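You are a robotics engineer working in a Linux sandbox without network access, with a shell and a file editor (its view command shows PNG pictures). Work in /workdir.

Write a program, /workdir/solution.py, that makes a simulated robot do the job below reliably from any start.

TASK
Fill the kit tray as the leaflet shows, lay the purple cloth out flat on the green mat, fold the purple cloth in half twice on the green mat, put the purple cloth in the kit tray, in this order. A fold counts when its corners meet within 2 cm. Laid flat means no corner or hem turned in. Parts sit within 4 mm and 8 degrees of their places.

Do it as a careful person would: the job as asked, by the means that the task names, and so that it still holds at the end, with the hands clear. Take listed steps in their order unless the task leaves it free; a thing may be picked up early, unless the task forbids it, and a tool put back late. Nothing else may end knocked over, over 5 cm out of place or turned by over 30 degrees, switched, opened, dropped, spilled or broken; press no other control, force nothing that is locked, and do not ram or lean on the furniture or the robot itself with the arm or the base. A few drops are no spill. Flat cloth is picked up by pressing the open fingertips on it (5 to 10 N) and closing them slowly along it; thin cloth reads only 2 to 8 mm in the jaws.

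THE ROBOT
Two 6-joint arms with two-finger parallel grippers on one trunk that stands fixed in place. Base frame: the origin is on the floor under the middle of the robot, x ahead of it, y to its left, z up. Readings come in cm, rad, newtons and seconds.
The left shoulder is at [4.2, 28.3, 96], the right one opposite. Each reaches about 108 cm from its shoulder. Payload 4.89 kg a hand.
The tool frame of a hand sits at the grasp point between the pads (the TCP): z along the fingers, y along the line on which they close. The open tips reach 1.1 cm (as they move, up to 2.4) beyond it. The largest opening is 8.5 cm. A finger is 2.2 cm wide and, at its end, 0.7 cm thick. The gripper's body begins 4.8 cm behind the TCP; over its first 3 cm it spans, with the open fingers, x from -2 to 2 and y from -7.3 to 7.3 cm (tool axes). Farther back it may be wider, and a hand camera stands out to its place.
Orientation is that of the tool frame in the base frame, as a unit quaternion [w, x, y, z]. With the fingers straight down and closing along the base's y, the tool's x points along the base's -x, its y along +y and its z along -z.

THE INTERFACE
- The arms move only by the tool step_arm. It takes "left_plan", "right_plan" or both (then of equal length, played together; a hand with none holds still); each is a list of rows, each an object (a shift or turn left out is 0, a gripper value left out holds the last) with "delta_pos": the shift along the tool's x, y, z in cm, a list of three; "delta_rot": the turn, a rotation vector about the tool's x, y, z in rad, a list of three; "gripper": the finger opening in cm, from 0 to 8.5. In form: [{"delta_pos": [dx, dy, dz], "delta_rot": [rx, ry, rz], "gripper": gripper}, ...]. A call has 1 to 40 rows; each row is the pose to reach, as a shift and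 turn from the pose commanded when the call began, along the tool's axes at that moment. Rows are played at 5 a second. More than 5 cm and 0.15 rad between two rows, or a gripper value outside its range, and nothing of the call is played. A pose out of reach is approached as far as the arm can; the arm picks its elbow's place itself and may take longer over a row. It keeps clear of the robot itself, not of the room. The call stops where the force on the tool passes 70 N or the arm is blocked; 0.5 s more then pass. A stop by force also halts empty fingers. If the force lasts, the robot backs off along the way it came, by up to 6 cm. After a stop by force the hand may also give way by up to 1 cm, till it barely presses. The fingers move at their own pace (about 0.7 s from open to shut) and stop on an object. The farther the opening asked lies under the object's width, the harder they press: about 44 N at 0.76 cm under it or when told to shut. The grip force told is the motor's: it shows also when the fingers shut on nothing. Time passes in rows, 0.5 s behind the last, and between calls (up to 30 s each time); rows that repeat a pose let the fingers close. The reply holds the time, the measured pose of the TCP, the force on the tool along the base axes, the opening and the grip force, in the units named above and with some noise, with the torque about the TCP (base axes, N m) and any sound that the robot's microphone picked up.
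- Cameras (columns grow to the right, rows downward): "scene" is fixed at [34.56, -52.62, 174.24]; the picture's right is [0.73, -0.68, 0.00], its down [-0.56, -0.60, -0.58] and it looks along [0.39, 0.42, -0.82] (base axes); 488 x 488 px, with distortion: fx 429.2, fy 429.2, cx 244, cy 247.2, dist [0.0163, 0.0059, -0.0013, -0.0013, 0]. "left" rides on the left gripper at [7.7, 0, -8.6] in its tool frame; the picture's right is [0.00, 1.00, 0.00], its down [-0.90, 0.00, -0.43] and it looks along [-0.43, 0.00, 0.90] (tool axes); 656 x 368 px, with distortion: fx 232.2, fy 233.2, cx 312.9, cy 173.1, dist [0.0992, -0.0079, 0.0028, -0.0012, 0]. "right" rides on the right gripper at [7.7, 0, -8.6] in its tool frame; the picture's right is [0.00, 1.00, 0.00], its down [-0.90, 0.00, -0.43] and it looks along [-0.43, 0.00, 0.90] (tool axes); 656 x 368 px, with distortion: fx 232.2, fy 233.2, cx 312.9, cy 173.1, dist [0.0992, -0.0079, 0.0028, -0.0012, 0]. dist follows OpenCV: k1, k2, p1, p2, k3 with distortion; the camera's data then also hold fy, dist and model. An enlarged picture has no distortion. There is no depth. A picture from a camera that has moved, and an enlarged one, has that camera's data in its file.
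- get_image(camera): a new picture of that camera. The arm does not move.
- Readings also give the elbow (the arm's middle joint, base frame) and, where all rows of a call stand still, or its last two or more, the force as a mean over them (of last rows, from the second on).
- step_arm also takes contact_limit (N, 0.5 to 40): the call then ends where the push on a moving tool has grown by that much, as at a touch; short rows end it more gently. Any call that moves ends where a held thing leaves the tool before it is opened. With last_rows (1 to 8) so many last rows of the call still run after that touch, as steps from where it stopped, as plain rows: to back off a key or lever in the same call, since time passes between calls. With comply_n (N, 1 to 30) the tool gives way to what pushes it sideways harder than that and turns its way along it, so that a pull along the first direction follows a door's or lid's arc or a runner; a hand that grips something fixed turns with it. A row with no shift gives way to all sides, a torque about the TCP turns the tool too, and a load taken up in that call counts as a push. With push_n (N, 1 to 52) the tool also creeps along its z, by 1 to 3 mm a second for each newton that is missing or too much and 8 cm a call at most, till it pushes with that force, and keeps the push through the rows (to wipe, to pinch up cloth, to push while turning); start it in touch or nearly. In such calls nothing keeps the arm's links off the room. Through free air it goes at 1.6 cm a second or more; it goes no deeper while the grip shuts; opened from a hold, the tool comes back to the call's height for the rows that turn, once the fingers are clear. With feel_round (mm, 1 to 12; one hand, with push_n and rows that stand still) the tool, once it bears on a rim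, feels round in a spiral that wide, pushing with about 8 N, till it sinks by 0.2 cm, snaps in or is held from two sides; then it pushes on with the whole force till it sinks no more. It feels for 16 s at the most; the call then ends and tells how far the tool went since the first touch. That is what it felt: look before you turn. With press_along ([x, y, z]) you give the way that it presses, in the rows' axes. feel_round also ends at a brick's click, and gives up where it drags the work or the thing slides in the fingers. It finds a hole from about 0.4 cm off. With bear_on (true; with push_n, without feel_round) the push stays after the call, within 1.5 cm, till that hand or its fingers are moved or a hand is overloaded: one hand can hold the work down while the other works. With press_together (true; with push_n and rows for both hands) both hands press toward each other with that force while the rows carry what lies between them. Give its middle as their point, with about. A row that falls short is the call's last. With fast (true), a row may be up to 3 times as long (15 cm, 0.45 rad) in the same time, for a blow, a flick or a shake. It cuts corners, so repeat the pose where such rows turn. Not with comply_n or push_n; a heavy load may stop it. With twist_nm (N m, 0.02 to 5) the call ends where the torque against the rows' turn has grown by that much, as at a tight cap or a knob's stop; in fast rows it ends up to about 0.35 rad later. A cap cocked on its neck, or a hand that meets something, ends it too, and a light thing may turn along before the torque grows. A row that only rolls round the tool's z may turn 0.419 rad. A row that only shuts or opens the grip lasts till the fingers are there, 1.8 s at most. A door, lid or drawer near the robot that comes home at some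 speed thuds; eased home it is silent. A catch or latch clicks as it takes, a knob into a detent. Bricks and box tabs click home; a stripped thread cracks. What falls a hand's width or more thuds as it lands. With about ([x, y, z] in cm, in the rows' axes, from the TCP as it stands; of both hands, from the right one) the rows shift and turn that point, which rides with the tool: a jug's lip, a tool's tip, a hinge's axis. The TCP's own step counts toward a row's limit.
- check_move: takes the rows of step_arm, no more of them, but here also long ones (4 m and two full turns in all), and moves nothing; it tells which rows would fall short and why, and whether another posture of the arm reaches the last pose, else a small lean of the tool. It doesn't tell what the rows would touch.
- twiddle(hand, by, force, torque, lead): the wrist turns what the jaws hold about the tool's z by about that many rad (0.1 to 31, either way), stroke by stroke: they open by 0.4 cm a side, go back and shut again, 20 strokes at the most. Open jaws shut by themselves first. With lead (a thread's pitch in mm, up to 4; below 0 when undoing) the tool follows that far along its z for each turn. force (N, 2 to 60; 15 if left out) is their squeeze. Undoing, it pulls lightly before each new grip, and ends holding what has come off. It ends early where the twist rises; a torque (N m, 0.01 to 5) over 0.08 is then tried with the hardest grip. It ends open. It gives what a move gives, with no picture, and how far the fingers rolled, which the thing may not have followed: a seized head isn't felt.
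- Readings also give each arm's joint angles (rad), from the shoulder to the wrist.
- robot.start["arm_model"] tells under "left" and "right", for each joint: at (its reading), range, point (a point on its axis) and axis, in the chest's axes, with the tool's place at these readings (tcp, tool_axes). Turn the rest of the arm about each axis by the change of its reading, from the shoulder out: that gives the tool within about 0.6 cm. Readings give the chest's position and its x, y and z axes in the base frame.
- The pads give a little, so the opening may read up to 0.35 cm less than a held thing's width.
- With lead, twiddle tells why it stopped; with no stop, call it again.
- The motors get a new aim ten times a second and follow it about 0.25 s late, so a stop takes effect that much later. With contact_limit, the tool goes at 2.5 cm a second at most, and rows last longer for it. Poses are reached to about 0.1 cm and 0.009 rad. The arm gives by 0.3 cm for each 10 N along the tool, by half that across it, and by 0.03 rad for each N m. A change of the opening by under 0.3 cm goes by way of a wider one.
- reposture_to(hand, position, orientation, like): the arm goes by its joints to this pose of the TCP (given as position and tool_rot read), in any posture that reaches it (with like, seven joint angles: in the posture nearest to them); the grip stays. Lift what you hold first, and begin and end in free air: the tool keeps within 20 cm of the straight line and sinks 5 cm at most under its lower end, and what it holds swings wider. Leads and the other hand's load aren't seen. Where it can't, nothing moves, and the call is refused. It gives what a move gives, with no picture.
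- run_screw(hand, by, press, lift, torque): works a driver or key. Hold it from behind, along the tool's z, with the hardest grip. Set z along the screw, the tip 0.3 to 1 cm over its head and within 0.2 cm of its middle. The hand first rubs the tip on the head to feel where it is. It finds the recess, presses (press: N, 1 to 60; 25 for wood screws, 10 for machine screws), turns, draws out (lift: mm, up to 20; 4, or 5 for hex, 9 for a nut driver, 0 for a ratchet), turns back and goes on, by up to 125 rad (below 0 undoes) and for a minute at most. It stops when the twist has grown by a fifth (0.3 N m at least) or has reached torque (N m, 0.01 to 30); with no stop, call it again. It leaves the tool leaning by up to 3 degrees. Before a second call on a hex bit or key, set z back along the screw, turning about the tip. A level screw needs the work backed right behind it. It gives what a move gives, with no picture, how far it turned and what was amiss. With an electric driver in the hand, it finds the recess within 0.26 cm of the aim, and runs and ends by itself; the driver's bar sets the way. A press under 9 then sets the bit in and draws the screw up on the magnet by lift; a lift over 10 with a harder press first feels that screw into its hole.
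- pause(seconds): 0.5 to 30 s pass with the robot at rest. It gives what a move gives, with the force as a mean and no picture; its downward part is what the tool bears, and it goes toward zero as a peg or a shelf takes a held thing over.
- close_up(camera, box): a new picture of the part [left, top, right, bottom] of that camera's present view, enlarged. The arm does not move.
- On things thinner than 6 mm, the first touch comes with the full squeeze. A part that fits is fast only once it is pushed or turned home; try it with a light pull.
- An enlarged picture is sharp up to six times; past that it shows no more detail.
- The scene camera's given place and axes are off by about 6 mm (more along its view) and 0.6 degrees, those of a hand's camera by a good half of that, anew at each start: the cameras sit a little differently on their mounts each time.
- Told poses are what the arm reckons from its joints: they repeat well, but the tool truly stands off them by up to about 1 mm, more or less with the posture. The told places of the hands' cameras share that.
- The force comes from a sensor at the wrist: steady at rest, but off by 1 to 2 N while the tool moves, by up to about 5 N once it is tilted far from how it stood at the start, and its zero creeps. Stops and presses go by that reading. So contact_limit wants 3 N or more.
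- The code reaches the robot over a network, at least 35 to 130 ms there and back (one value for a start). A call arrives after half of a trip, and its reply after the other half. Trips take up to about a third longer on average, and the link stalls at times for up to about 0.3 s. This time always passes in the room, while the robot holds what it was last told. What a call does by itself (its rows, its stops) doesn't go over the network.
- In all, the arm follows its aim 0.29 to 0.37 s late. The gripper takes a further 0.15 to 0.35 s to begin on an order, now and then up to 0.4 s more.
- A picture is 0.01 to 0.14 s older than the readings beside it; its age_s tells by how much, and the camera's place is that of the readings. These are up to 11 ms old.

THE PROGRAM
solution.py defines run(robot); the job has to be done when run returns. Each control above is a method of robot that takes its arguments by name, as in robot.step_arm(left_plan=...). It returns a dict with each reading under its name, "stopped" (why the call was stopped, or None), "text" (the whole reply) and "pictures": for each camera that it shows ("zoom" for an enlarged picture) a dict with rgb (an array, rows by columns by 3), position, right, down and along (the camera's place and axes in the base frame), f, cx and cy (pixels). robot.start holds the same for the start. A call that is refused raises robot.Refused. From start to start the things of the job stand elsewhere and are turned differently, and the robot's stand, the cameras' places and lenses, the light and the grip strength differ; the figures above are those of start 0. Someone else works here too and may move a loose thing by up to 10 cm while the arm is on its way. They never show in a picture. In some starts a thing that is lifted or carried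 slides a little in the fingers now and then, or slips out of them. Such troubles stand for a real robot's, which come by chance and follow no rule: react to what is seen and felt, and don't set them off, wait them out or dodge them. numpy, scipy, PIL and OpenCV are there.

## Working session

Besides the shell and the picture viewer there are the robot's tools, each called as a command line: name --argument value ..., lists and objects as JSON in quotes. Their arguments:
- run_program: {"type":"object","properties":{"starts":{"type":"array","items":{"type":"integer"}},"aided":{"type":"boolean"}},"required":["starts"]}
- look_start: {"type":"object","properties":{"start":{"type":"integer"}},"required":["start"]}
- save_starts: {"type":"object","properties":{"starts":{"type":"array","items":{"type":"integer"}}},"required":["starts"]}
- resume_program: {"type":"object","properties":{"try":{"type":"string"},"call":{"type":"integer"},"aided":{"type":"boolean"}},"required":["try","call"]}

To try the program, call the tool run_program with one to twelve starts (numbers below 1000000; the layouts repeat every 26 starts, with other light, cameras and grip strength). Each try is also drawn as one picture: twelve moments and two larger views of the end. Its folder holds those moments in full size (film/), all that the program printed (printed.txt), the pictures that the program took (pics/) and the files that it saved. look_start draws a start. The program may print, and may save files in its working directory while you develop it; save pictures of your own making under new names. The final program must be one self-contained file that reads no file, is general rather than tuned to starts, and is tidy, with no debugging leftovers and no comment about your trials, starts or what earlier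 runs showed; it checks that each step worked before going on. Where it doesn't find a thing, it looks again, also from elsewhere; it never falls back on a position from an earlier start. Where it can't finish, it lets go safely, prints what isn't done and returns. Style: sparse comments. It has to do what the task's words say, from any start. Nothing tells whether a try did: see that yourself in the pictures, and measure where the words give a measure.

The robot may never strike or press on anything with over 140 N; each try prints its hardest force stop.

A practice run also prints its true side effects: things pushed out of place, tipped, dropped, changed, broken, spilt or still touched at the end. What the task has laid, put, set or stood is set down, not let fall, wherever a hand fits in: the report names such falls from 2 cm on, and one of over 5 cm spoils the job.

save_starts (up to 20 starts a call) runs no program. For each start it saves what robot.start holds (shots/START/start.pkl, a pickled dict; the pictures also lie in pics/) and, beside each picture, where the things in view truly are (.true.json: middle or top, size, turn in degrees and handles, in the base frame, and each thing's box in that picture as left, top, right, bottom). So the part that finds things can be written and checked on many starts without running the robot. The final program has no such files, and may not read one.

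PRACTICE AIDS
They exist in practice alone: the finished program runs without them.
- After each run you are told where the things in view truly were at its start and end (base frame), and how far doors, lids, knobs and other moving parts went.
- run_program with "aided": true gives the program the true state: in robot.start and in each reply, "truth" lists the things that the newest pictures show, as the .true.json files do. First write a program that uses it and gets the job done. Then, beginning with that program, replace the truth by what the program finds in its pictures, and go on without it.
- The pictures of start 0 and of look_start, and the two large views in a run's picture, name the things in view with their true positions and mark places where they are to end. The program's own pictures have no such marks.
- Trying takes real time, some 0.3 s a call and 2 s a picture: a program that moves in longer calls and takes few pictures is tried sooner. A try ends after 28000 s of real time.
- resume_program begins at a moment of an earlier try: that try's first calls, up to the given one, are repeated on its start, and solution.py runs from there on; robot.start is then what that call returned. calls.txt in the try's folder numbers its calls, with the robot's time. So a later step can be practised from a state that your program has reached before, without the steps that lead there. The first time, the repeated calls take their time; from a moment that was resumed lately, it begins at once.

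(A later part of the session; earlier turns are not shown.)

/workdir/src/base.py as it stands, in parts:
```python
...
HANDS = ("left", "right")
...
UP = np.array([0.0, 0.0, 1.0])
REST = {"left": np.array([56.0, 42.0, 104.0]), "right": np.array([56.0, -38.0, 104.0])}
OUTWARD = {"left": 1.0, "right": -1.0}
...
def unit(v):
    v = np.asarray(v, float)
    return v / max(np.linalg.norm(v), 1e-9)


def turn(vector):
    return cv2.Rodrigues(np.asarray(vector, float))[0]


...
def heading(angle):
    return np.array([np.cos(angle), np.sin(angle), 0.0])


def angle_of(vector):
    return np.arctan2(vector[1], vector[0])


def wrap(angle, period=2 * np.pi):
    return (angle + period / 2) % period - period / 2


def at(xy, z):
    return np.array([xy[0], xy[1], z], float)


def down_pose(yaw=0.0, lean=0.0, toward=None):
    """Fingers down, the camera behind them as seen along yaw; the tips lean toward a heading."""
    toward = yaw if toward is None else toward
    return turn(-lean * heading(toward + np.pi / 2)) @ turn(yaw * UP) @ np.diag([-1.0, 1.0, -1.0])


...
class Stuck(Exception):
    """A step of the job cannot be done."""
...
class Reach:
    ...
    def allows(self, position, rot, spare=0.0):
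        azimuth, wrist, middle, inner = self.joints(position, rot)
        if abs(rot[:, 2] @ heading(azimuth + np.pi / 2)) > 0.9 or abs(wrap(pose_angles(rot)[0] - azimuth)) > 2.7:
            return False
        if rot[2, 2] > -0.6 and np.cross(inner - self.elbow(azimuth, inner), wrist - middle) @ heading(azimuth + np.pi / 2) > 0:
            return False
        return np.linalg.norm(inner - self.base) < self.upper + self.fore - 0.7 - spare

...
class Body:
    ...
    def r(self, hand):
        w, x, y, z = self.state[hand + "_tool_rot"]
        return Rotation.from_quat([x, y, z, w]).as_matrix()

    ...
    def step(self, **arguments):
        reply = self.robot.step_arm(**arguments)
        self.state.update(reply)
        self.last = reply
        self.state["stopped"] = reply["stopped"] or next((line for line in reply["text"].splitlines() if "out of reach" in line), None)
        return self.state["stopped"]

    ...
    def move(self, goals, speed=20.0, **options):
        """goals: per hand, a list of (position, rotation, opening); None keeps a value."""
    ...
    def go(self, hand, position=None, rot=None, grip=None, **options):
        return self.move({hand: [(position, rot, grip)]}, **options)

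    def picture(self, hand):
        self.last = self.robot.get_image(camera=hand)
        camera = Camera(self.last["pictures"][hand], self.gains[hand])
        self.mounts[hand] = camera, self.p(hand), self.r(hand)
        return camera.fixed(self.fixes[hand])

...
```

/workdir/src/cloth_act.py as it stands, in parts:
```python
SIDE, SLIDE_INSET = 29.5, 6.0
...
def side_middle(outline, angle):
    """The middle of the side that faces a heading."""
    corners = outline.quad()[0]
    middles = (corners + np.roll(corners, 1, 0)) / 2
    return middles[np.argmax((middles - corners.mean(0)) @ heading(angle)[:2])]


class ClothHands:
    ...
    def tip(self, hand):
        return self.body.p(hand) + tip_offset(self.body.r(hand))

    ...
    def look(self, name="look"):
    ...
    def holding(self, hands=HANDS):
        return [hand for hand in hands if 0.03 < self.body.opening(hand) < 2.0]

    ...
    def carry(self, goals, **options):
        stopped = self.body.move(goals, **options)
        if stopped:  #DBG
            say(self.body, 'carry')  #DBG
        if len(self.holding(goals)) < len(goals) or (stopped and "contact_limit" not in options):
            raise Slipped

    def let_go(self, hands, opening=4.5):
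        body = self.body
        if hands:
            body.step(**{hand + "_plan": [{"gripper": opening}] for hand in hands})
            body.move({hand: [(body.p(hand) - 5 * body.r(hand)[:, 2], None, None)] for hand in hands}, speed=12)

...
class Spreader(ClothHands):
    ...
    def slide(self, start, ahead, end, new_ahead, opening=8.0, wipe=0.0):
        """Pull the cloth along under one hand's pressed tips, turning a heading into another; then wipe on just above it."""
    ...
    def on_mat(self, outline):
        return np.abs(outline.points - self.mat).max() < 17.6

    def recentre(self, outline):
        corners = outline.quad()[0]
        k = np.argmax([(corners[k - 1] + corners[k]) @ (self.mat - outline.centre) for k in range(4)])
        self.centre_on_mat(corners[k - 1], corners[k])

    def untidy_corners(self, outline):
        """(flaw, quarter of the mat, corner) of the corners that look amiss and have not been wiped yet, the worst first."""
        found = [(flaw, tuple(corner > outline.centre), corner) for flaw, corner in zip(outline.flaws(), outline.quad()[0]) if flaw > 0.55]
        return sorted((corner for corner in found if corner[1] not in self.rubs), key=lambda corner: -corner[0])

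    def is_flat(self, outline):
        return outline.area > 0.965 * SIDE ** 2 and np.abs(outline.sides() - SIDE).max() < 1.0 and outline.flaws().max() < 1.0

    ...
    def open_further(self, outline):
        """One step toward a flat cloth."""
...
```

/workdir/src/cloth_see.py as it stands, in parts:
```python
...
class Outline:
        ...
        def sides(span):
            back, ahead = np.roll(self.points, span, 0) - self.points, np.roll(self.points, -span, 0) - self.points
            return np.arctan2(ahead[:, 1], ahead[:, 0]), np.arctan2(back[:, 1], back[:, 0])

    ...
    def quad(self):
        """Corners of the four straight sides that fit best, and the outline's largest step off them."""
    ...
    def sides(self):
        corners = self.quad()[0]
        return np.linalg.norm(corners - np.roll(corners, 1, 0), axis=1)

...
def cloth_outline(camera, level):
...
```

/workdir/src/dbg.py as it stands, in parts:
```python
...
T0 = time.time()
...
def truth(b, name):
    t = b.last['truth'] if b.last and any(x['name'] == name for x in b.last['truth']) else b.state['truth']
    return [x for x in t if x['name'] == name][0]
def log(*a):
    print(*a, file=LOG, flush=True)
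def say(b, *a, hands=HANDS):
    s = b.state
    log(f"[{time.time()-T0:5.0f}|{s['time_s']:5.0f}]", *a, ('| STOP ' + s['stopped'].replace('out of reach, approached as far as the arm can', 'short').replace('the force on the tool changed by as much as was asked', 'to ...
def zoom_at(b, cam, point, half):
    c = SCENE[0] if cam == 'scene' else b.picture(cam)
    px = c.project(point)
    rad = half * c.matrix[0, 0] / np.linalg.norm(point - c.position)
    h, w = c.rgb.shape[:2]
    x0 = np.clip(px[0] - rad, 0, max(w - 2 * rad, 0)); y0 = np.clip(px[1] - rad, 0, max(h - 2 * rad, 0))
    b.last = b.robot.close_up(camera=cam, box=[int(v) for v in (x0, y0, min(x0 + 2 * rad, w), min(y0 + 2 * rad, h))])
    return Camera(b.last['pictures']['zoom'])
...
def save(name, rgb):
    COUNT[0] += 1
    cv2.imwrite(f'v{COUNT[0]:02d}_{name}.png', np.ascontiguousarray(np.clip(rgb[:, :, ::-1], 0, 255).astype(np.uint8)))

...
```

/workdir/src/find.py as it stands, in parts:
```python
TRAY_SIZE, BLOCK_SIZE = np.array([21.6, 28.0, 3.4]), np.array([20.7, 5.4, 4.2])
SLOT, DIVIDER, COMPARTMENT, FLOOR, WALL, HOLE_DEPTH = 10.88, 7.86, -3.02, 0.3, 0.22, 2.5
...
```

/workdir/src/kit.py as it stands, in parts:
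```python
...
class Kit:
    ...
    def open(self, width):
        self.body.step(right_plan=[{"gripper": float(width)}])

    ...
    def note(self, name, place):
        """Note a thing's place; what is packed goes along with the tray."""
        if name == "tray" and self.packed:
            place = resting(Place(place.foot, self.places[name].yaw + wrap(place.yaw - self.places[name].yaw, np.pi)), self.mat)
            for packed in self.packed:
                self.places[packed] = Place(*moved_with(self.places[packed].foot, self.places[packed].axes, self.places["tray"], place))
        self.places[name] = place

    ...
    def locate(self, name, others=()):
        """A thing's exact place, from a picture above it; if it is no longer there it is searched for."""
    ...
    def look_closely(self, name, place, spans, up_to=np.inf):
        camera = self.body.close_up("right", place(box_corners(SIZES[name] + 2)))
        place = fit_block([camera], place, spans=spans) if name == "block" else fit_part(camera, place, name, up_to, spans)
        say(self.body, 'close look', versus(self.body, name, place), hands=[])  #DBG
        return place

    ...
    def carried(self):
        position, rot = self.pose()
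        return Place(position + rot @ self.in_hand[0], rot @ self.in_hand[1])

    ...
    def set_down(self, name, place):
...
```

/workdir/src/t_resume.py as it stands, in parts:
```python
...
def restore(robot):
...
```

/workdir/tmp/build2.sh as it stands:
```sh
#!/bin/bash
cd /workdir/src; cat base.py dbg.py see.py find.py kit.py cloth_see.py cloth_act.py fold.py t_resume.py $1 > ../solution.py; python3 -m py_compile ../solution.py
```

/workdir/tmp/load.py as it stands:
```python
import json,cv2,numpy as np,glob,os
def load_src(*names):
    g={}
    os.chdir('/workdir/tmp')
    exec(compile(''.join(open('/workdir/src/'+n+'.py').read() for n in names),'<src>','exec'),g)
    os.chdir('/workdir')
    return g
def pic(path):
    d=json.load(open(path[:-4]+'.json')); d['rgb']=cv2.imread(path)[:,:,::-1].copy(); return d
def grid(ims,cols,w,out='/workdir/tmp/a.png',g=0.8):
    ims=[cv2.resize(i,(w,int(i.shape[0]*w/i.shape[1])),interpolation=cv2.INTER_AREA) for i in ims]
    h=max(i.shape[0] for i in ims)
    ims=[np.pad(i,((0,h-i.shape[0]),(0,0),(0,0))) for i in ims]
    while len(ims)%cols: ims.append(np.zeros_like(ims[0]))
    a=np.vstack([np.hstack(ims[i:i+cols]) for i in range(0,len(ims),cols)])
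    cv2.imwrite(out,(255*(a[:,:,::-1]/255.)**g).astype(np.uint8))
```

View /workdir/tmp/m.png

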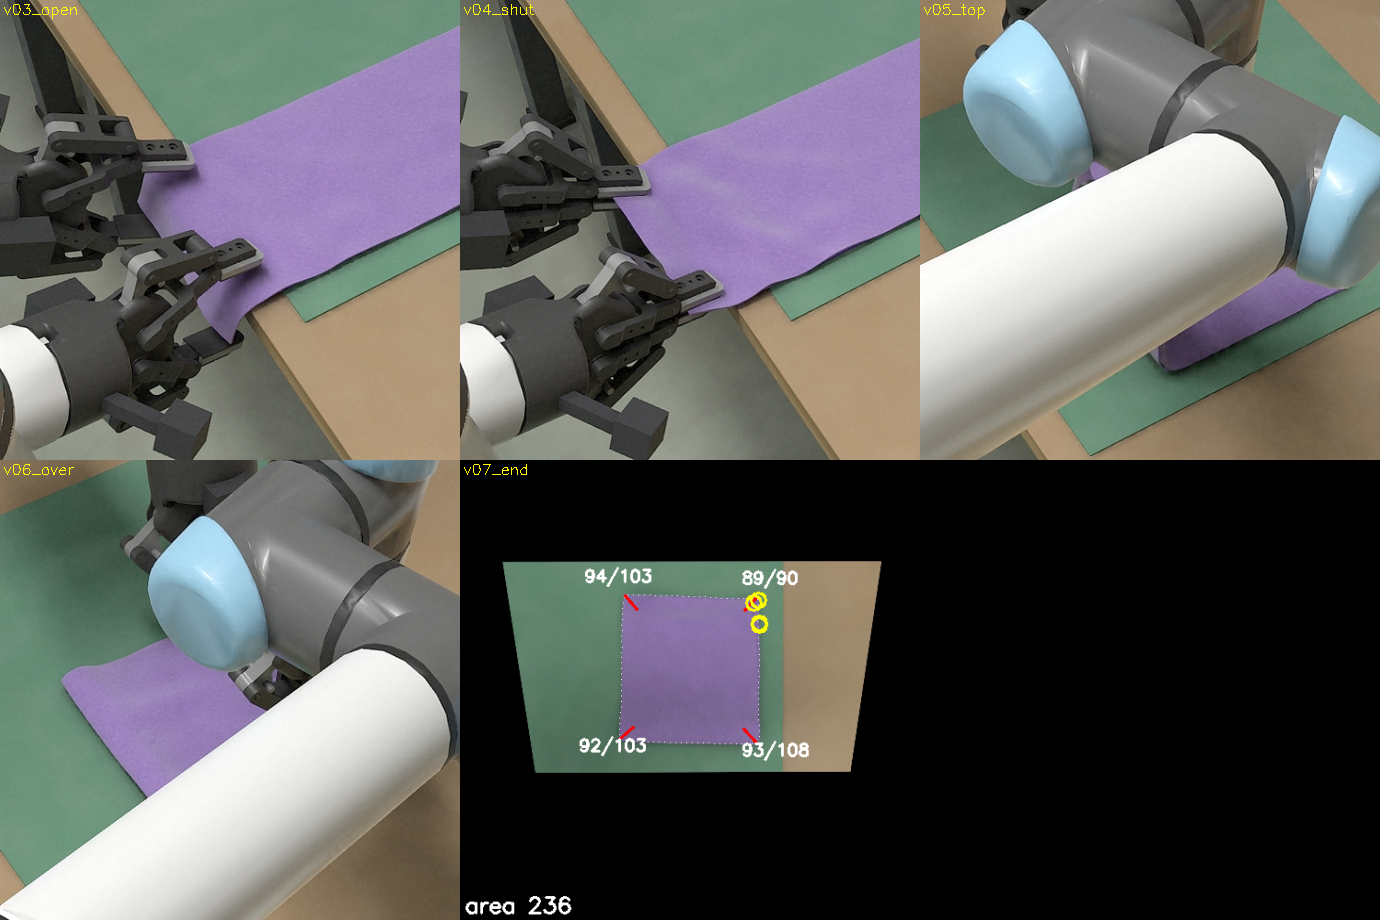

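```bash
cd /workdir && cat tmp/seq.py; python3 tmp/seq.py 042; grep -h -A3 "laid double" runs/042_start*/log.txt | grep look | cut -c1-230
```

```text
import sys,re,glob
for d in sorted(glob.glob('/workdir/runs/%s_start*'%sys.argv[1]),key=lambda d:int(d.split('start')[1])):
    out=[]
    for l in open(d+'/log.txt'):
        m=re.match(r'\[ *\d+\| *(\d+)\] (look|in tray) (\[\[.*?\]\]) (\S+) (\S+) area (\d+) off (\S+)',l)
        if m: out.append(('T' if m[2]!='look' else '')+m[4][1:] if m[4][0]=='0' else m[4])
        elif ' laid double' in l: out.append('FOLD')
        elif '] laid' in l: out.append({'1':'+','-1':'-'}[l.split('laid ')[1].split()[0]]+('W' if 'True' in l else 'n'))
        elif '] slid' in l: out.append('s')
        elif l.startswith('   rub'): out[-1]=re.findall(r"'(\w+)'",l)[-1].upper()
        elif '] set down [' in l and "'" in l.split('set down')[1][:20] or 'set down []' in l: out.append('SLIP')
        elif '] stowed' in l: out.append('STOW')
        elif '] barred' in l: out.append('barred')
        elif '] drawn' in l: out.append('1')
        elif l.startswith('   op '): out.append(l.split()[1])
    print(d.split('_')[-1],' '.join(out),'|',l[:13])
start0 .24 .35 -n .25 .39 +W .47 -W .45 +n .4 -n .23 +n .34 .32 -n .25 +n .38 -n .54 +n .93 NEAR .84 s .94 NEAR .86 s .94 LEFT .94 BACK .96 CORNER .98 s .92 -W .72 +n .85 NEAR .82 s .95 LEFT .94 BACK .96 CORNER .94 -W .77 -W | [ 3297| 1101]
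start5 .23 .33 -n .39 +n .63 -W .76 +n .94 NEAR .86 s .99 CORNER 1.0 s .98 CORNER .98 s .97 CORNER .98 s .96 -W .74 -n .57 +W .67 s .94 NEAR .87 s .98 FOLD .49 FOLD .26 STOW T.26 .26 .38 -n .39 +n .69 -n .49 +n | [ 3355| 1163]
start7 .31 .44 +n .74 -n .46 +n .83 NEAR .73 s .83 LEFT .85 BACK .85 -W .76 SLIP .31 .41 +n .95 NEAR .85 s .96 CORNER .97 CORNER .99 s .97 CORNER .99 s .97 FOLD .52 .34 -n .29 .27 +n .44 -n .55 +W .68 s .92 NEAR .85 s .95 LEFT .98 s .95 BACK .95 FOLD .49 FOLD .27 | [ 3418| 1256]
start8 .25 .38 +n .68 +W .71 s .67 -W .97 NEAR .87 s .97 FOLD .52 FOLD .28 .26 .5 -W .42 -n .28 -n .2 SLIP .19 SLIP .19 SLIP .19 SLIP .2 SLIP .21 .31 SLIP | [ 3332| 1116]
start10 .31 .39 +W .44 s .47 +n .68 -n .42 +n .58 -n .41 +n .77 -W .78 +W .64 s .94 NEAR .87 s .96 FOLD .5 FOLD .29 .34 +W .47 s .46 -n .32 +n .76 -W .82 +W .61 s .9 NEAR .86 s .97 CORNER .99 s .98 CORNER |    rub ['near
start12 .26 .46 -n .29 +n .3 -n .44 +n .61 +W .56 s .56 -n .54 +n .9 -W .76 +n .74 +n .71 -W .85 NEAR .75 s .97 CORNER .98 s .97 FOLD .52 FOLD .26 STOW T.26 T.26 | [ 2973| 1036]
start14 .36 .5 +n .63 +W .62 -W .77 +W .63 s .91 NEAR .87 s .96 CORNER .98 -n .52 +W .67 s .9 NEAR .87 s .97 CORNER .98 CORNER 1.0 FOLD .49 FOLD .3 .22 +n .33 -n .19 .33 +n .47 -W .92 NEAR .87 BACK .96 CORNER .98 +W .69 s .96 CORNER .97 s | [ 3302| 1231]
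start17 .26 .39 +n .74 +W .63 s .76 -W .84 NEAR .84 BACK .98 FOLD .49 FOLD .25 STOW T.27 .27 .41 +n .84 NEAR .79 s .87 LEFT .97 BACK .94 CORNER .94 CORNER .94 .89 NEAR .83 s .98 FOLD .49 FOLD .27 .35 -n .33 .36 -n .41 +n .85 NEAR |    rub ['near
start20 .26 .41 +n .82 NEAR .74 s .83 LEFT .84 BACK .96 CORNER .97 s .96 -W .9 NEAR .82 s .98 FOLD .5 .36 -W .8 NEAR .85 BACK .97 LEFT .98 BACK .96 CORNER .98 s .97 FOLD .5 FOLD .26 .31 +n .39 -n .48 +W .68 s .97 FOLD .51 FOLD .27 .2 .29 +n .43 -n | [ 3481| 1226]
start23 .27 .37 -n .5 +W .67 s .9 NEAR .89 s .98 FOLD .5 FOLD .28 .25 +n .36 +W .37 .34 +W .73 s .89 NEAR .85 s .97 -W .83 NEAR .73 s .98 FOLD .49 FOLD .27 .34 +n .54 -n .46 +n .77 -W | [ 3328| 1141]
start24 .24 .25 -W .64 +W .65 s .87 NEAR .86 s .98 CORNER 1.0 -W .77 +n .75 -n .44 +n .67 .39 -n .29 +W .4 s .42 -W .86 NEAR .83 BACK .95 CORNER .98 FOLD .5 .33 .39 SLIP .31 .18 | [ 3366| 1170]
start25 .34 .4 +n .57 -W .9 NEAR .81 s .97 FOLD .49 FOLD .28 .2 -n .2 .36 +n .45 SLIP .43 .37 +n .63 -n .36 +n .6 -n .39 -n .3 | [ 3302| 1075]
[ 2079|  772] look [[65.7, 26.1, 74.4], [66.2, -3.1, 75.9], [66.2, -3.8, 74.3], [65.6, 25.9, 74.3]] 0.5 75.9 area 442 off 0.44 sides [14.7, 29.63, 14.92, 29.92] flaws [0.13, 0.44, 0.23, 0.21] 
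[ 2279|  823] look [[69.1, -6.6, 74.3], [68.8, -5.1, 74.3], [65.9, -3.4, 74.3], [66.0, -3.8, 74.4]] 0.29 76.3 area 248 off 2.64 sides [14.7, 17.16, 17.82, 14.75] flaws [0.72, 2.64, 0.29, 0.21] 
[ 2605|  928] look [[70.9, -3.4, 74.4], [70.7, 26.1, 74.3], [70.5, 26.3, 74.3], [70.2, -3.0, 74.3]] 0.52 75.5 area 443 off 0.33 sides [14.89, 29.68, 14.87, 30.1] flaws [0.36, 0.35, 0.21, 0.23] 
[ 2736|  968] look [[71.1, -3.5, 74.4], [71.7, -2.1, 74.6], [70.2, -3.9, 74.4], [71.6, -4.1, 74.4]] 0.26 76.4 area 223 off 0.34 sides [15.26, 15.28, 14.83, 14.53] flaws [0.25, 0.38, 0.24, 0.17] 
[ 1955|  792] look [[65.5, 11.1, 75.3], [66.4, -17.1, 75.9], [65.8, -18.6, 74.3], [65.9, 11.1, 74.8]] 0.49 75.9 area 447 off 0.45 sides [14.86, 29.94, 15.04, 29.81] flaws [0.2, 0.45, 0.26, 0.27] 
[ 2127|  835] look [[67.1, -8.7, 74.7], [67.5, -8.1, 74.3], [61.6, -0.3, 74.5], [62.5, -0.2, 76.4]] 0.3 76.9 area 257 off 2.55 sides [19.93, 12.62, 14.56, 19.28] flaws [2.96, 0.44, 0.29, 3.15] 
[ 2220|  862] look [[73.7, 8.4, 75.3], [85.9, 8.9, 74.3], [70.0, 9.6, 75.6], [70.1, 13.2, 75.1]] 0.22 79.9 area 184 off 2.59 sides [16.31, 5.38, 33.78, 24.71] flaws [2.51, 5.77, 5.86, 0.99] 
[ 1366|  542] look [[66.0, -8.0, 75.9], [65.7, -8.2, 74.4], [65.8, 21.1, 74.5], [65.6, 21.2, 74.7]] 0.49 75.9 area 441 off 0.26 sides [29.53, 14.82, 29.93, 14.88] flaws [0.19, 0.17, 0.24, 0.19] 
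[ 1530|  588] look [[66.7, -7.9, 74.3], [65.9, -7.3, 74.5], [65.8, -7.2, 74.8], [65.6, -7.2, 74.9]] 0.25 75.8 area 226 off 0.43 sides [15.35, 15.11, 14.56, 15.12] flaws [0.43, 0.11, 0.1, 0.17] 
[ 2388|  936] look [[65.8, 21.4, 74.4], [65.6, 21.2, 74.3], [66.0, -8.5, 74.3], [65.7, -8.1, 74.6]] 0.49 75.4 area 443 off 0.34 sides [14.9, 29.68, 14.81, 29.77] flaws [0.33, 0.2, 0.34, 0.11] 
[ 2582|  988] look [[67.7, -8.8, 74.5], [65.7, -7.6, 74.7], [65.9, -7.3, 74.3], [69.0, -7.6, 74.3]] 0.27 76.7 area 238 off 1.66 sides [14.85, 16.4, 17.1, 14.22] flaws [1.16, 1.71, 0.29, 0.26] 
[ 2660| 1016] look [[69.8, 25.2, 74.4], [81.7, 10.7, 74.3], [73.2, 8.4, 77.0], [73.4, 23.3, 76.0]] 0.35 78.3 area 304 off 3.07 sides [9.46, 22.1, 16.76, 23.77] flaws [2.08, 1.45, 1.41, 3.07] 
[ 1416|  572] look [[65.2, -13.4, 75.4], [66.0, -13.3, 74.3], [66.1, 16.1, 74.3], [65.2, 16.0, 74.3]] 0.5 77.2 area 430 off 0.78 sides [15.33, 29.72, 13.75, 29.75] flaws [0.12, 0.12, 0.78, 0.23] 
[ 1534|  601] look [[71.5, 19.2, 75.3], [70.8, 23.2, 75.1], [77.8, 1.2, 74.3], [74.1, 8.0, 75.3]] 0.36 77.8 area 308 off 2.43 sides [10.81, 24.44, 13.3, 26.65] flaws [2.12, 1.45, 0.35, 0.45] 
[ 1892|  766] look [[66.2, 16.3, 74.3], [66.5, 15.5, 75.8], [65.1, -13.1, 74.9], [65.3, -13.1, 74.7]] 0.5 75.8 area 443 off 0.66 sides [29.67, 14.82, 29.97, 14.9] flaws [0.14, 0.11, 0.2, 0.65] 
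[ 2057|  814] look [[65.9, -6.8, 74.6], [67.2, -6.3, 76.1], [66.5, -6.6, 74.3], [65.9, -6.3, 74.3]] 0.26 76.5 area 226 off 0.8 sides [15.26, 15.51, 15.25, 14.39] flaws [0.8, 0.28, 0.09, 0.31] 
[ 2139|  838] look [[75.4, 6.0, 74.9], [77.3, 23.5, 75.4], [80.6, 14.2, 77.1], [84.1, 5.3, 74.7]] 0.31 77.3 area 266 off 2.24 sides [17.99, 13.86, 12.5, 30.9] flaws [0.71, 1.93, 1.31, 3.95] 
[ 2673| 1016] look [[65.2, 16.2, 74.9], [65.9, 16.3, 75.0], [65.5, -13.3, 74.8], [65.4, -12.7, 75.3]] 0.51 75.4 area 438 off 0.31 sides [29.5, 14.89, 29.72, 14.66] flaws [0.31, 0.2, 0.2, 0.09] 
[ 2924| 1075] look [[68.9, -10.2, 74.3], [65.9, -6.4, 75.4], [67.0, -8.2, 74.3], [69.5, -9.1, 74.3]] 0.27 77.2 area 233 off 2.05 sides [14.46, 16.12, 17.1, 14.46] flaws [0.4, 2.05, 0.53, 0.3] 
[ 3062| 1102] look [[70.2, 20.7, 77.0], [70.1, 19.3, 77.2], [75.8, 17.3, 77.7], [79.4, 16.5, 74.9]] 0.2 78.3 area 167 off 1.96 sides [15.14, 14.65, 14.81, 9.06] flaws [1.96, 1.08, 0.22, 0.62] 
[ 1156|  478] look [[65.3, 1.9, 74.5], [65.7, 31.2, 74.3], [66.3, 31.8, 74.3], [65.4, 2.0, 74.4]] 0.5 75.5 area 448 off 0.31 sides [29.88, 14.97, 29.79, 14.97] flaws [0.2, 0.23, 0.31, 0.31] 
[ 1487|  544] look [[72.5, -2.4, 75.0], [71.0, -1.1, 74.9], [69.3, -1.3, 74.3], [67.1, 0.2, 74.3]] 0.28 77.7 area 245 off 2.1 sides [14.65, 16.71, 19.17, 14.52] flaws [0.35, 2.47, 0.64, 0.15] 
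[ 1571|  571] look [[77.6, 33.6, 74.6], [68.9, 38.7, 74.4], [71.9, 34.6, 75.0], [72.6, 32.5, 74.4]] 0.25 79.1 area 223 off 1.66 sides [16.25, 10.39, 16.62, 19.01] flaws [0.8, 0.81, 1.08, 1.87] 
[ 2458|  883] look [[65.7, 31.7, 74.6], [66.1, 31.5, 74.3], [66.1, 1.8, 74.3], [65.7, 3.0, 74.3]] 0.49 76.0 area 442 off 0.37 sides [29.61, 14.67, 29.97, 15.02] flaws [0.35, 0.26, 0.26, 0.27] 
[ 2642|  933] look [[68.7, -0.9, 74.5], [66.8, 0.4, 74.7], [66.2, 1.0, 74.5], [69.6, 0.4, 74.3]] 0.27 76.7 area 235 off 1.37 sides [14.67, 16.21, 16.9, 14.25] flaws [1.01, 1.35, 0.28, 0.15] 
[ 2757|  964] look [[73.0, 33.4, 77.5], [75.9, 22.5, 77.5], [82.7, 16.2, 75.5], [83.4, 30.9, 76.7]] 0.34 77.5 area 291 off 1.3 sides [16.99, 13.69, 16.31, 33.06] flaws [0.7, 1.07, 2.15, 1.66] 
[ 2826| 1013] look [[72.7, 0.5, 74.3], [70.5, 29.7, 74.3], [70.4, 30.5, 75.7], [70.5, 1.5, 74.3]] 0.5 76.2 area 444 off 0.93 sides [14.45, 30.18, 15.24, 29.86] flaws [0.68, 0.92, 0.37, 0.19] 
[ 2923| 1041] look [[89.1, 30.2, 74.5], [85.7, 19.8, 74.3], [87.3, 18.9, 75.7], [82.1, 34.7, 75.1]] 0.33 78.2 area 280 off 2.62 sides [24.87, 18.95, 28.87, 8.17] flaws [2.09, 4.28, 0.88, 2.09] 
[ 1320|  502] look [[70.8, -3.3, 75.8], [70.8, -3.1, 74.3], [71.0, 26.7, 74.4], [70.3, 25.8, 74.4]] 0.49 75.8 area 443 off 0.39 sides [29.96, 14.75, 29.85, 14.85] flaws [0.25, 0.16, 0.26, 0.41] 
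[ 1531|  550] look [[71.3, -3.7, 74.3], [68.0, 1.1, 74.8], [67.9, 0.8, 75.0], [72.3, -4.4, 74.3]] 0.28 77.4 area 243 off 3.37 sides [18.01, 19.44, 13.52, 14.43] flaws [3.4, 0.33, 0.32, 0.44] 
[ 1643|  582] look [[78.0, 23.8, 77.9], [78.2, 22.1, 74.3], [76.2, 24.8, 74.7], [74.2, 24.4, 75.8]] 0.2 77.9 area 174 off 1.68 sides [17.9, 9.02, 12.86, 15.19] flaws [1.52, 0.62, 0.32, 1.74] 
[ 2340|  867] look [[66.1, 26.4, 74.3], [66.0, -3.3, 74.6], [66.2, -3.1, 76.0], [66.0, 24.7, 74.5]] 0.49 76.0 area 442 off 0.7 sides [15.03, 29.59, 14.73, 29.94] flaws [0.7, 0.25, 0.17, 0.33] 
[ 2516|  916] look [[65.6, -3.8, 74.5], [65.9, -3.8, 74.4], [66.3, -4.6, 74.3], [67.2, -4.2, 74.8]] 0.26 76.4 area 227 off 0.51 sides [15.14, 14.97, 15.44, 14.73] flaws [0.24, 0.51, 0.24, 0.12] 
[ 2146|  833] look [[64.2, 25.3, 74.3], [67.2, 26.6, 75.3], [65.4, -2.4, 74.4], [65.9, -4.1, 74.3]] 0.52 75.6 area 456 off 1.16 sides [15.46, 30.97, 14.72, 29.9] flaws [1.16, 0.35, 0.36, 0.64] 
[ 2238|  864] look [[72.5, 28.4, 74.3], [74.3, 32.2, 74.2], [76.8, 19.4, 74.5], [83.0, 14.8, 74.3]] 0.34 77.6 area 303 off 2.98 sides [30.62, 16.18, 18.51, 20.98] flaws [1.88, 2.73, 1.97, 5.16] 
[ 3191| 1192] look [[65.6, 25.3, 76.0], [66.2, 24.5, 75.4], [66.2, -4.0, 74.3], [67.2, -3.9, 74.5]] 0.49 76.0 area 429 off 0.52 sides [14.95, 29.77, 14.22, 29.39] flaws [0.33, 0.27, 0.53, 0.2] 
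[ 3325| 1233] look [[66.6, -5.0, 74.6], [66.0, -2.5, 75.8], [65.1, -3.1, 74.8], [67.1, -3.5, 74.3]] 0.27 76.3 area 233 off 1.25 sides [15.22, 16.45, 15.53, 14.55] flaws [1.26, 1.26, 0.56, 0.14] 
[ 1677|  617] look [[70.2, 11.2, 74.5], [70.1, -18.2, 75.2], [70.5, -18.3, 74.5], [70.8, 11.6, 74.3]] 0.52 75.6 area 450 off 0.35 sides [29.85, 15.19, 29.92, 14.96] flaws [0.33, 0.23, 0.23, 0.17] 
[ 1986|  699] look [[73.3, -10.3, 74.4], [73.4, -8.9, 74.3], [71.5, -8.2, 74.3], [71.0, -8.2, 74.6]] 0.28 76.6 area 243 off 1.97 sides [14.83, 16.17, 17.22, 14.96] flaws [0.54, 1.97, 0.18, 0.15] 
[ 2096|  728] look [[86.0, 7.4, 74.4], [87.2, 6.9, 74.3], [79.4, 6.5, 74.3], [77.2, 7.7, 75.3]] 0.26 77.8 area 231 off 1.92 sides [15.12, 11.95, 16.51, 18.54] flaws [0.28, 1.15, 2.08, 0.47] 
```

```bash
cd /workdir && cat > tmp/t19.py <<'E'
import sys,pickle; sys.path.insert(0,'/workdir/tmp')
from load import *
g={}; exec(open('src/base.py').read(),g); globals().update(g)
mats=set()
for s in range(26):
    for f in glob.glob(f'shots/{s}/pics/*.true.json'):
        for x in json.load(open(f))['things']:
            if x['name']=='green mat' and 'top' in x: mats.add(tuple(x['top'][:2]))
print(sorted(mats))
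st=pickle.load(open('shots/0/start.pkl','rb'))
b=Body(SimpleNamespace(start=st))
def rot(hand,splay,lean):
    t=-OUTWARD[hand]*splay; return down_pose(t-OUTWARD[hand]*np.pi/2,lean,t)
for y in (29,26,20,14):
    print(y,[max([round(np.degrees(l)) for l in np.arange(0.5,1.4,0.02) if all(b.reach['left'].allows(np.array([x,y,z]),rot('left',sp,l)) for x,z in ((60,73.6),(57.5,73.6),(58,76)))]) for sp in (0.2,0,-0.2,-0.4)])
for x in (83.5,88.5):
  for hand,y in (('right',3.8),('right',-5),('right',-16),('left',5.5),('left',2)):
    print(x,hand,y,[max([-99]+[round(np.degrees(p-1.2)) for p in np.arange(0.4,2.2,0.02) for r in [turn(p*heading(np.pi/2))@rot(hand,sp,1.2)] if all(b.reach[hand].allows(np.array([x,y,z])-2.35*r[:,2],r,0.5) for z in (75.5,80))]) for sp in (0.4,0.2,0,-0.2)])
E
python3 tmp/t19.py; grep -n "look\b" runs/042_start23/log.txt | head -12 | cut -c1-150; sed -n 255,276p runs/042_start23/calls.txt | cut -c1-100; nproc
```

```text
[(81.5, -3.5), (81.5, 1.5), (81.5, 6.5), (81.5, 11.5), (81.5, 16.5), (86.5, -3.5), (86.5, 11.5), (86.5, 16.5)]
29 [66, 66, 71, 79]
26 [68, 69, 74, 79]
20 [71, 74, 79, 79]
14 [77, 79, 79, 79]
83.5 right 3.8 [11, 7, 1, -6]
83.5 right -5 [18, 15, 10, 5]
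83.5 right -16 [24, 22, 18, 15]
83.5 left 5.5 [18, 15, 10, 6]
83.5 left 2 [16, 13, 8, 2]
88.5 right 3.8 [0, -3, -9, -16]
88.5 right -5 [7, 5, 0, -5]
88.5 right -16 [13, 11, 8, 5]
88.5 left 5.5 [8, 5, 1, -5]
88.5 left 2 [6, 2, -2, -8]
21:[  105|   76] close look block at [78.48, -29.15, 73.98] yaw -171.1 tilt 0.0 support 0.87 | err [0.08, 0.05, -0.02] true tilt 0 yaw err -0.1 
22:[  112|   81] close look block at [78.49, -29.15, 73.98] yaw -171.1 tilt 0.0 support 0.82 | err [0.09, 0.05, -0.02] true tilt 0 yaw err -0.1 
31:[  155|  109] close look blue at [69.41, -47.74, 73.98] yaw 0.0 tilt 0.0 support 0.91 | err [0.01, 0.06, 0.03] true tilt 0 
32:[  161|  114] close look blue at [69.54, -47.76, 73.98] yaw 0.0 tilt 0.0 support 0.87 | err [0.14, 0.04, 0.03] true tilt 0 
42:[  195|  136] close look green at [83.34, -53.27, 73.98] yaw 0.0 tilt 0.0 support 0.91 | err [0.04, 0.03, 0.03] true tilt 0 
43:[  201|  141] close look green at [83.42, -53.28, 73.98] yaw 0.0 tilt 0.0 support 0.84 | err [0.12, 0.02, 0.03] true tilt 0 
56:[  253|  172] close look yellow at [101.05, -41.65, 73.98] yaw 0.0 tilt 0.0 support 0.96 | err [0.05, 0.05, -0.02] true tilt 0 
57:[  259|  177] close look yellow at [101.12, -41.67, 73.98] yaw 0.0 tilt 0.0 support 0.97 | err [0.12, 0.03, -0.02] true tilt 0 
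64:[  291|  196] close look yellow at [94.08, -44.32, 73.98] yaw 0.0 tilt 0.0 support 0.95 | err [-0.02, 0.08, -0.02] true tilt 0 
65:[  299|  201] close look yellow at [94.14, -44.33, 73.98] yaw 0.0 tilt 0.0 support 0.97 | err [0.04, 0.07, -0.02] true tilt 0 
74:[  344|  225] close look red at [95.49, -33.79, 73.98] yaw 0.0 tilt 0.0 support 0.98 | err [0.09, 0.11, 0.03] true tilt 0 
75:[  350|  230] close look red at [95.49, -33.79, 73.98] yaw 0.0 tilt 0.0 support 0.95 | err [0.09, 0.11, 0.03] true tilt 0 
255 439.1 s step_arm
256 440.4 s step_arm
257 441.5 s step_arm
258 443.6 s step_arm
259 443.6 s get_image
260 443.7 s close_up
261 447.7 s step_arm
262 448.8 s step_arm
263 450.1 s step_arm
264 451.4 s step_arm
265 455.9 s step_arm
266 457.0 s step_arm
267 459.1 s step_arm
268 460.6 s step_arm
269 467.1 s step_arm
270 468.6 s step_arm
271 469.9 s step_arm
272 471.0 s step_arm
273 474.5 s step_arm
274 478.0 s step_arm
275 478.0 s get_image
276 478.1 s close_up
2
```

```bash
cd /workdir && cp src/fold.py src/old/fold_ridge.py && cat > src/fold.py <<'E'


OVERHANG, SPLAY, FLAP = 3.4, 0.2, 1.3
APPROACH = ((6, 18, 0.7), (5, 4, 0.25), (4, -4.2, 0.05))
SCOOP = ((0.6, -4.2, 6.5), (0.6, -3.2, 5.4), (0.7, -2.2, 4.3), (0.8, -1.2, 3.2), (0.9, -0.3, 2.1), (0.9, 0.2, 1.0), (0.7, 0.3, 0.0))
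RIM_PATH = ((-4, 26), (-4, 18), (-3, 13), (2, 11.5), (7, 9), (11, 5.5), (13.5, 3), (15, 1.6))


def is_folded(outline, times):
    """Whether the outline is that of the whole cloth after so many folds with its corners together."""
    return outline.quad()[1] < 0.8 and np.abs(np.sort(outline.sides()) - SIDE / np.array([2, 2, times, times]) - 0.1).max() < 0.75


def jaw_goal(tip, rot, pitch=0.0, grip=None):
    """The pose, pitched forward from rot, that has the tip of the lower finger at a point."""
    half = (grip or 0) / 2
    finger = [0, -half * np.sign(rot[2, 1]), np.sqrt(5.7 ** 2 - (half - 0.5) ** 2) - 3.3]
    rot = turn(pitch * heading(np.pi / 2)) @ rot
    return tip - rot @ finger, rot, grip


def far_corners(outline):
    corners = outline.quad()[0]
    return np.array(sorted(corners[np.argsort(corners[:, 0])[2:]], key=lambda corner: -corner[1]))


class Folder(Spreader):
    """Takes the cloth by an end that hangs over the table's edge, where a finger gets under all its layers."""

    def to_edge(self, outline, length, lane):
        """Slide the cloth until its near end hangs over; gives its far corners, the left one first, or None."""
        near = side_middle(outline, np.pi)
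        way = angle_of(near - side_middle(outline, 0))
        self.slide(near - SLIDE_INSET * heading(way)[:2], way, np.array([self.edge + SLIDE_INSET - OVERHANG, lane]), np.pi)
        for _ in range(3):
            outline = self.look('edge')
            self.note('edge')  #DBG
            corners = far_corners(outline)
            excess = length - OVERHANG - (corners[:, 0] - self.edge)
            log('   excess', np.round(excess, 2))  #DBG
            if np.abs(excess).max() < 0.8:
                return corners
            if outline.quad()[1] > 2.5 or np.abs(excess).max() > 12:
                break
            way = angle_of(corners[0] - corners[1]) - np.pi / 2
            start = corners.mean(0) - (SLIDE_INSET if excess.mean() > 0 else length - 2 * SLIDE_INSET) * heading(way)[:2]
            self.slide(start, way, start + [excess.mean(), 0], 0.0)
        return None

    def jaw_pose(self, hand, y):
        """The flattest orientation, with one finger above the other, in which a hand reaches the table's edge."""
        toward = -OUTWARD[hand] * SPLAY
        for lean in np.arange(1.2, 0.7, -0.03):
            rot = down_pose(toward - OUTWARD[hand] * np.pi / 2, lean, toward)
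            if all(self.body.reach[hand].allows(*jaw_goal(np.array([self.edge - back, y, self.level + z]), rot, pitch, 6.5)[:2]) for back, z, pitch in (*APPROACH, (1.5, 0, 0))):
                return rot
        raise Stuck("the table's edge is out of reach")

    def clamp(self, lines):
        """Scoop up the overhanging end at a y for each hand; gives their orientations, or None if one holds nothing."""
        body, rots = self.body, {hand: self.jaw_pose(hand, y) for hand, y in lines.items()}

        def goals(stations):
            return {hand: [jaw_goal(np.array([self.edge - back, y + OUTWARD[hand] * 0.3 * max(z, 0), self.level + z]), rots[hand], pitch, grip) for back, z, pitch, grip in stations] for hand, y in lines.items()}

        approach, scoop = [(*station, 6.5) for station in APPROACH], [(back, z, 0, grip) for back, z, grip in SCOOP]
        if not (body.move(goals(approach)) or body.move(goals(scoop[:1]), speed=4, contact_limit=5) or body.move(goals(scoop[1:]), speed=3)):
            body.step(**{hand + "_plan": [{"gripper": 0.0}] for hand in lines})
            say(body, 'clamped', truth(body, 'purple cloth')['own_corners'], hands=lines)  #DBG
            if len(self.holding(lines)) == len(lines):
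                return rots
        say(body, 'no clamp', hands=lines)  #DBG
        body.step(**{hand + "_plan": [{"gripper": 4.0}] for hand in lines})
        body.move(goals([(5, -2, 0.15, 4.0), *approach[1::-1]]))
        return None

    def drawn_back(self, hand, end, way):
        """How far the far hem now lies short of a point, as the raised hand sees it."""
        outline = cloth_outline(self.body.picture(hand), self.level + 0.1)
        if outline is not None:
            along, across = (outline.points - end) @ way, (outline.points - end) @ [-way[1], way[0]]
            hem = along[(np.abs(across) < 1.0) & (np.abs(along) < 3.0)]
            if len(hem):
                return -np.median(hem)
        return 0.0

    def fold(self, outline, lane):
        """Carry the near end over on to the far one; False if the cloth was not taken."""
        body, corners = self.body, self.to_edge(outline, SIDE, lane)
        if corners is None:
            return False
        across = unit(corners[0] - corners[1])
        way = np.array([across[1], -across[0]])
        ends = {hand: corner - OUTWARD[hand] * 1.8 * across for hand, corner in zip(HANDS, corners)}
        free = {hand: (end[0] - self.edge + SCOOP[-1][0]) / way[0] for hand, end in ends.items()}
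        starts = {hand: ends[hand] - free[hand] * way for hand in HANDS}
        spans = {hand: 2 * free[hand] - SIDE - FLAP for hand in HANDS}
        rots = self.clamp({hand: start[1] for hand, start in starts.items()})
        if rots is None:
            return False
        last = next((pitch for pitch in np.arange(1.8, 0.4, -0.04) if all(
            body.reach[hand].allows(*jaw_goal(at(starts[hand] + (spans[hand] + 2) * way, self.level + z), rots[hand], pitch)[:2]) for hand in HANDS for z in (1, 6))), 0.4)

        def arc(angles):
            self.carry({hand: [jaw_goal(at(starts[hand] + spans[hand] * (1 - np.cos(angle)) / 2 * way, self.level + 1.3 + 10 * np.sin(angle)), rots[hand], min(0.8 * angle, last))
                               for angle in angles] for hand in HANDS}, speed=8)

        arc(np.linspace(0.1, np.pi / 2, 7))
        for hand in HANDS:
            spans[hand] -= 2 * self.drawn_back(hand, ends[hand], way)
        say(body, 'top', round(last, 2), np.round([[free[h], ends[h][0], (2 * free[h] - SIDE - FLAP - spans[h]) / 2] for h in HANDS], 2).tolist(), truth(body, 'purple cloth')['own_corners'])  #DBG
        arc(np.linspace(np.pi / 2, np.pi, 7)[1:])
        say(body, 'laid double', truth(body, 'purple cloth')['own_corners'])  #DBG
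        self.let_go(HANDS, 4.0)
        return True

    def fold_again(self, outline):
        lane = np.clip(0, self.mat[1] - 8, self.mat[1] + 8)
        if np.ptp(outline.points[:, 1]) > np.ptp(outline.points[:, 0]):
            self.slide(outline.quad()[0].mean(0), angle_of(side_middle(outline, 0) - side_middle(outline, np.pi)), np.array([self.edge + 18, lane]), np.pi / 2)
            outline = self.look('turned')
        return is_folded(outline, 1) and self.fold(outline, lane)

    def stow(self, outline):
        """Take the folded cloth by its fold and draw it over the rim into the tray; False if it was not taken."""
        body, corners = self.body, self.to_edge(outline, SIDE / 2, outline.centre[1])
        if corners is None:
            return False
        body.go("left", REST["left"], down_pose(), speed=24)
        tray, y = self.kit.locate("tray"), corners[:, 1].mean()
        rots = self.clamp({"right": y})
        if rots is None:
            return False
        self.carry({"right": [jaw_goal(np.array([self.edge + x, y, self.level + z]), rots["right"], pitch) for x, z, pitch in ((0, 4, 0.5), (3, 10, 1.0), (8, 17, 1.2), (8, 26, 1.2))]}, speed=10)
        say(body, 'hanging', truth(body, 'purple cloth')['own_corners'], hands=['right'])  #DBG
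        save('hang', zoom_at(body, 'scene', self.tip('right') - 8 * UP, 14).rgb)  #DBG
        yaw = wrap(tray.yaw + np.pi / 2 - 0.3, np.pi) + 0.3
        way = heading(yaw - np.pi / 2)
        rim = tray([0, COMPARTMENT, FLOOR]) - TRAY_SIZE[0] / 2 * way
        self.carry({"right": [self.carried("right", rim + s * way + z * UP, yaw) for s, z in RIM_PATH]}, speed=10)
        say(body, 'stowed', round(np.degrees(yaw)), truth(body, 'purple cloth')['own_corners'], hands=['right'])  #DBG
        self.let_go(["right"], 3.0)
        self.where = tray.foot[:2]
        return True

    def in_tray(self):
        tray = self.kit.locate("tray")
        outline = cloth_outline(self.body.picture("right"), self.level + 0.1)
        if outline is None:
            return False
        outline = self.look_closely("right", outline, 'in tray')
        self.note('tray')  #DBG
        return is_folded(outline, 2) and np.abs((outline.points - tray([0, COMPARTMENT, 0])[:2]) @ tray.axes[:2, :2]).max() < 10.9

    def advance(self, outline, folds):
        """Take the next step with the cloth, which has had so many folds; gives their new number, 3 once it is in the tray."""
        if self.is_flat(outline) and not self.untidy_corners(outline):
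            self.trail, self.released, self.failed, self.best, self.stale = None, [], [], 0.0, 0
            if self.on_mat(outline):
                self.rubs = []
                self.note('flat')  #DBG
                return int(self.fold(outline, self.mat[1]))
            self.recentre(outline)
        elif folds == 1 and is_folded(outline, 1):
            self.note('once')  #DBG
            return 1 + self.fold_again(outline)
        elif folds == 2 and is_folded(outline, 2) and self.on_mat(outline):
            self.note('twice')  #DBG
            return 2 if not self.stow(outline) else 3 * self.in_tray()
        else:
            if folds and STOP_ON_FAIL:  #DBG
                self.note('failed')  #DBG
                raise Stuck("fold failed")  #DBG
            self.open_further(outline)
        return 0

    def finish(self, folds=0):
        for _ in range(90):
            try:
                folds = self.advance(self.look(), folds)
            except (Slipped, self.body.robot.Refused):
                self.set_down()
                folds, self.trail, self.released, self.failed = 0, None, [], []
            if folds == 3:
                return
            if time.time() - T0 > LIMIT and not folds:  #DBG
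                break  #DBG
        raise Stuck("the purple cloth is not folded and in the tray")
E
echo "STOP_ON_FAIL = False" >> src/dbg.py
cat > src/t_f2.py <<'E'
STOP_ON_FAIL = True
LIMIT = 0
def run(robot):
    w, folds = restore(robot)
    try:
        w.finish(folds)
        print('done')
    except Stuck as e:
        print('stuck', e)
    print(open('log.txt').read())
E
echo "[('042_start23', 274, 1), ('042_start23', 258, 0)]" > tmp/points.txt; tmp/build2.sh t_f2.py
```

```text
(no output)
```

resume_program --try "042_start23" --call 258 --aided true

```text
start 23: the program ran to its end; ended at 560 s after 72 calls; force stops 0; side effects: none; picture: runs/052_start23/film.png
truly, at the start (base frame, cm): kit tray middle [86.1, -3.1, 75.9], turned 150.0 degrees; foam block middle [78.4, -29.2, 76.1], turned -171.0 degrees; blue spray bottle middle [69.4, -47.8, 78.8], turned 34.0 degrees; green refill bottle middle [83.3, -53.3, 78.1], turned 23.0 degrees; yellow swab tube middle [101.0, -41.7, 77.6], turned 137.0 degrees; red lens brush middle [95.4, -33.9, 77.9], turned -68.0 degrees; purple cloth middle [80.2, 43.7, 76.1], its own corners [[70.9, 47.3, 74.1], [78.3, 43.6, 74.1], [77.0, 39.4, 77.4], [87.1, 55.4, 74.1]], 27% lying open; green mat top [81.5, 16.5, 74.2], turned -90.0 degrees; kit tray top [87.6, -0.5, 74.5], turned 150.0 degrees
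truly, at the end (base frame, cm): kit tray middle [80.5, -39.6, 75.7], turned 150.0 degrees; foam block middle [75.0, -49.0, 76.5], turned 149.0 degrees; blue spray bottle middle [81.4, -52.9, 80.8], turned 8.0 degrees; green refill bottle middle [76.8, -50.1, 80.1], turned 1.0 degrees; yellow swab tube middle [72.3, -47.4, 79.6], turned 108.0 degrees; red lens brush middle [68.2, -45.0, 79.9], turned -105.0 degrees; purple cloth middle [80.2, 8.8, 74.7], its own corners [[87.2, 9.9, 74.9], [87.5, 10.8, 75.3], [86.3, 16.7, 74.4], [87.0, 16.2, 74.3]], 27% lying open; green mat top [81.5, 16.5, 74.2], turned -90.0 degrees; kit tray top [82.0, -37.0, 74.3], turned 150.0 degrees
 936|  472] clamped [[61.0, 1.7, 74.3], [57.7, 29.2, 75.7], [86.9, 31.4, 74.8], [87.3, 1.9, 74.3]]  | l p[58.1, 29.2, 75.4] F[1.5, -1.7, 0.1] o0.2 g6.3 | r p[58.2, 3.2, 75.4] F[-1.0, -0.1, 0.7] o0.2 g44.1
[  959|  476] top 1.24 [[26.78, 87.14, 0.46], [27.04, 87.4, 0.16]] [[72.0, 1.8, 84.9], [72.0, 29.2, 88.5], [86.9, 31.2, 75.0], [87.3, 1.9, 74.3]]  | l p[71.9, 29.1, 87.8] F[0.0, 0.0, -0.5] o0.2 g5.8 | r p[72.1, 3.3, 87.8] F[0.2, 0.4, 0.0] o0.2 g43.4
[  973|  480] laid double [[83.3, 2.0, 75.0], [82.5, 29.5, 78.5], [87.0, 31.1, 75.1], [87.1, 1.9, 74.3]]  | l p[82.4, 29.4, 77.8] F[0.4, -0.3, 0.3] o0.2 g6.1 | r p[83.4, 3.4, 77.8] F[0.5, 0.5, 0.5] o0.2 g43.5
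[  993|  492] look [[81.9, 1.8, 75.0], [83.1, 29.8, 78.2], [87.0, 31.1, 75.0], [87.1, 1.9, 74.3]] 0.5 78.2 area 432 off 0.4 sides [30.04, 14.76, 29.0, 14.55] flaws [0.34, 0.33, 0.4, 0.24] 
[ 1029|  502] slid [-1. -8.] 0  | l p[79.2, 8.6, 75.6] F[-0.1, 1.4, 8.3] o8.03 g2.5
[ 1042|  509] turned [[93.9, 9.4, 75.2], [65.4, 11.0, 76.3], [65.5, 17.1, 75.0], [94.5, 14.1, 74.3]] 0.49 76.4 area 421 off 0.86 sides [14.23, 28.96, 14.8, 28.97] flaws [0.15, 0.26, 0.86, 0.25] 
[ 1047|  512] look [[93.9, 9.4, 75.2], [65.4, 11.0, 76.3], [65.5, 17.1, 75.0], [94.5, 14.1, 74.3]] 0.49 76.4 area 421 off 0.69 sides [14.28, 28.91, 14.86, 29.12] flaws [0.14, 0.28, 0.69, 0.23] 
[ 1078|  521] slid [-7. -1.] 0  | l p[63.8, 8.5, 75.6] F[3.8, 0.4, 7.4] o8.0 g3.0
[ 1094|  527] edge [[87.2, 11.3, 75.0], [58.3, 9.5, 73.4], [58.4, 15.7, 72.1], [87.0, 16.2, 74.3]] 0.49 76.0 area 409 off 0.94 sides [27.7, 14.32, 28.83, 14.64] flaws [0.8, 0.94, 0.21, 0.67] 
   excess [ 0.02 -0.58]
[ 1120|  539] clamped [[87.2, 11.3, 75.0], [57.9, 9.5, 74.9], [58.0, 15.4, 75.7], [87.0, 16.2, 74.3]]  | l p[58.2, 13.7, 75.4] F[1.4, -1.9, 2.0] o0.23 g19.3 | r p[58.1, 1.7, 75.3] F[-0.7, 0.1, 0.4] o0.23 g44.0
[ 1151|  543] top 1.24 [[26.88, 87.22, 0.1], [27.33, 87.66, -0.17]] [[87.2, 11.3, 75.1], [71.6, 9.8, 87.8], [72.1, 15.9, 88.0], [87.0, 16.2, 74.3]]  | l p[71.9, 14.1, 87.8] F[0.1, -0.4, -0.4] o0.23 g18.7 | r p[72.4, 2.2, 87.8] F[-0.1, 0.3, -0.2] o0.23 g43.6
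[ 1169|  547] laid double [[87.2, 10.3, 75.1], [83.8, 10.7, 78.3], [83.4, 16.5, 78.1], [87.0, 16.2, 74.3]]  | l p[83.2, 14.6, 78.0] F[0.3, -0.3, 4.5] o0.23 g19.1 | r p[84.6, 2.7, 77.8] F[0.6, 1.4, 0.8] o0.23 g43.8
[ 1196|  560] look [[87.2, 9.9, 74.9], [87.5, 10.8, 75.3], [86.3, 16.7, 74.4], [87.0, 16.2, 74.3]] 0.27 76.1 area 224 off 0.92 sides [15.44, 15.04, 14.44, 15.41] flaws [0.14, 0.11, 0.3, 0.93]
```

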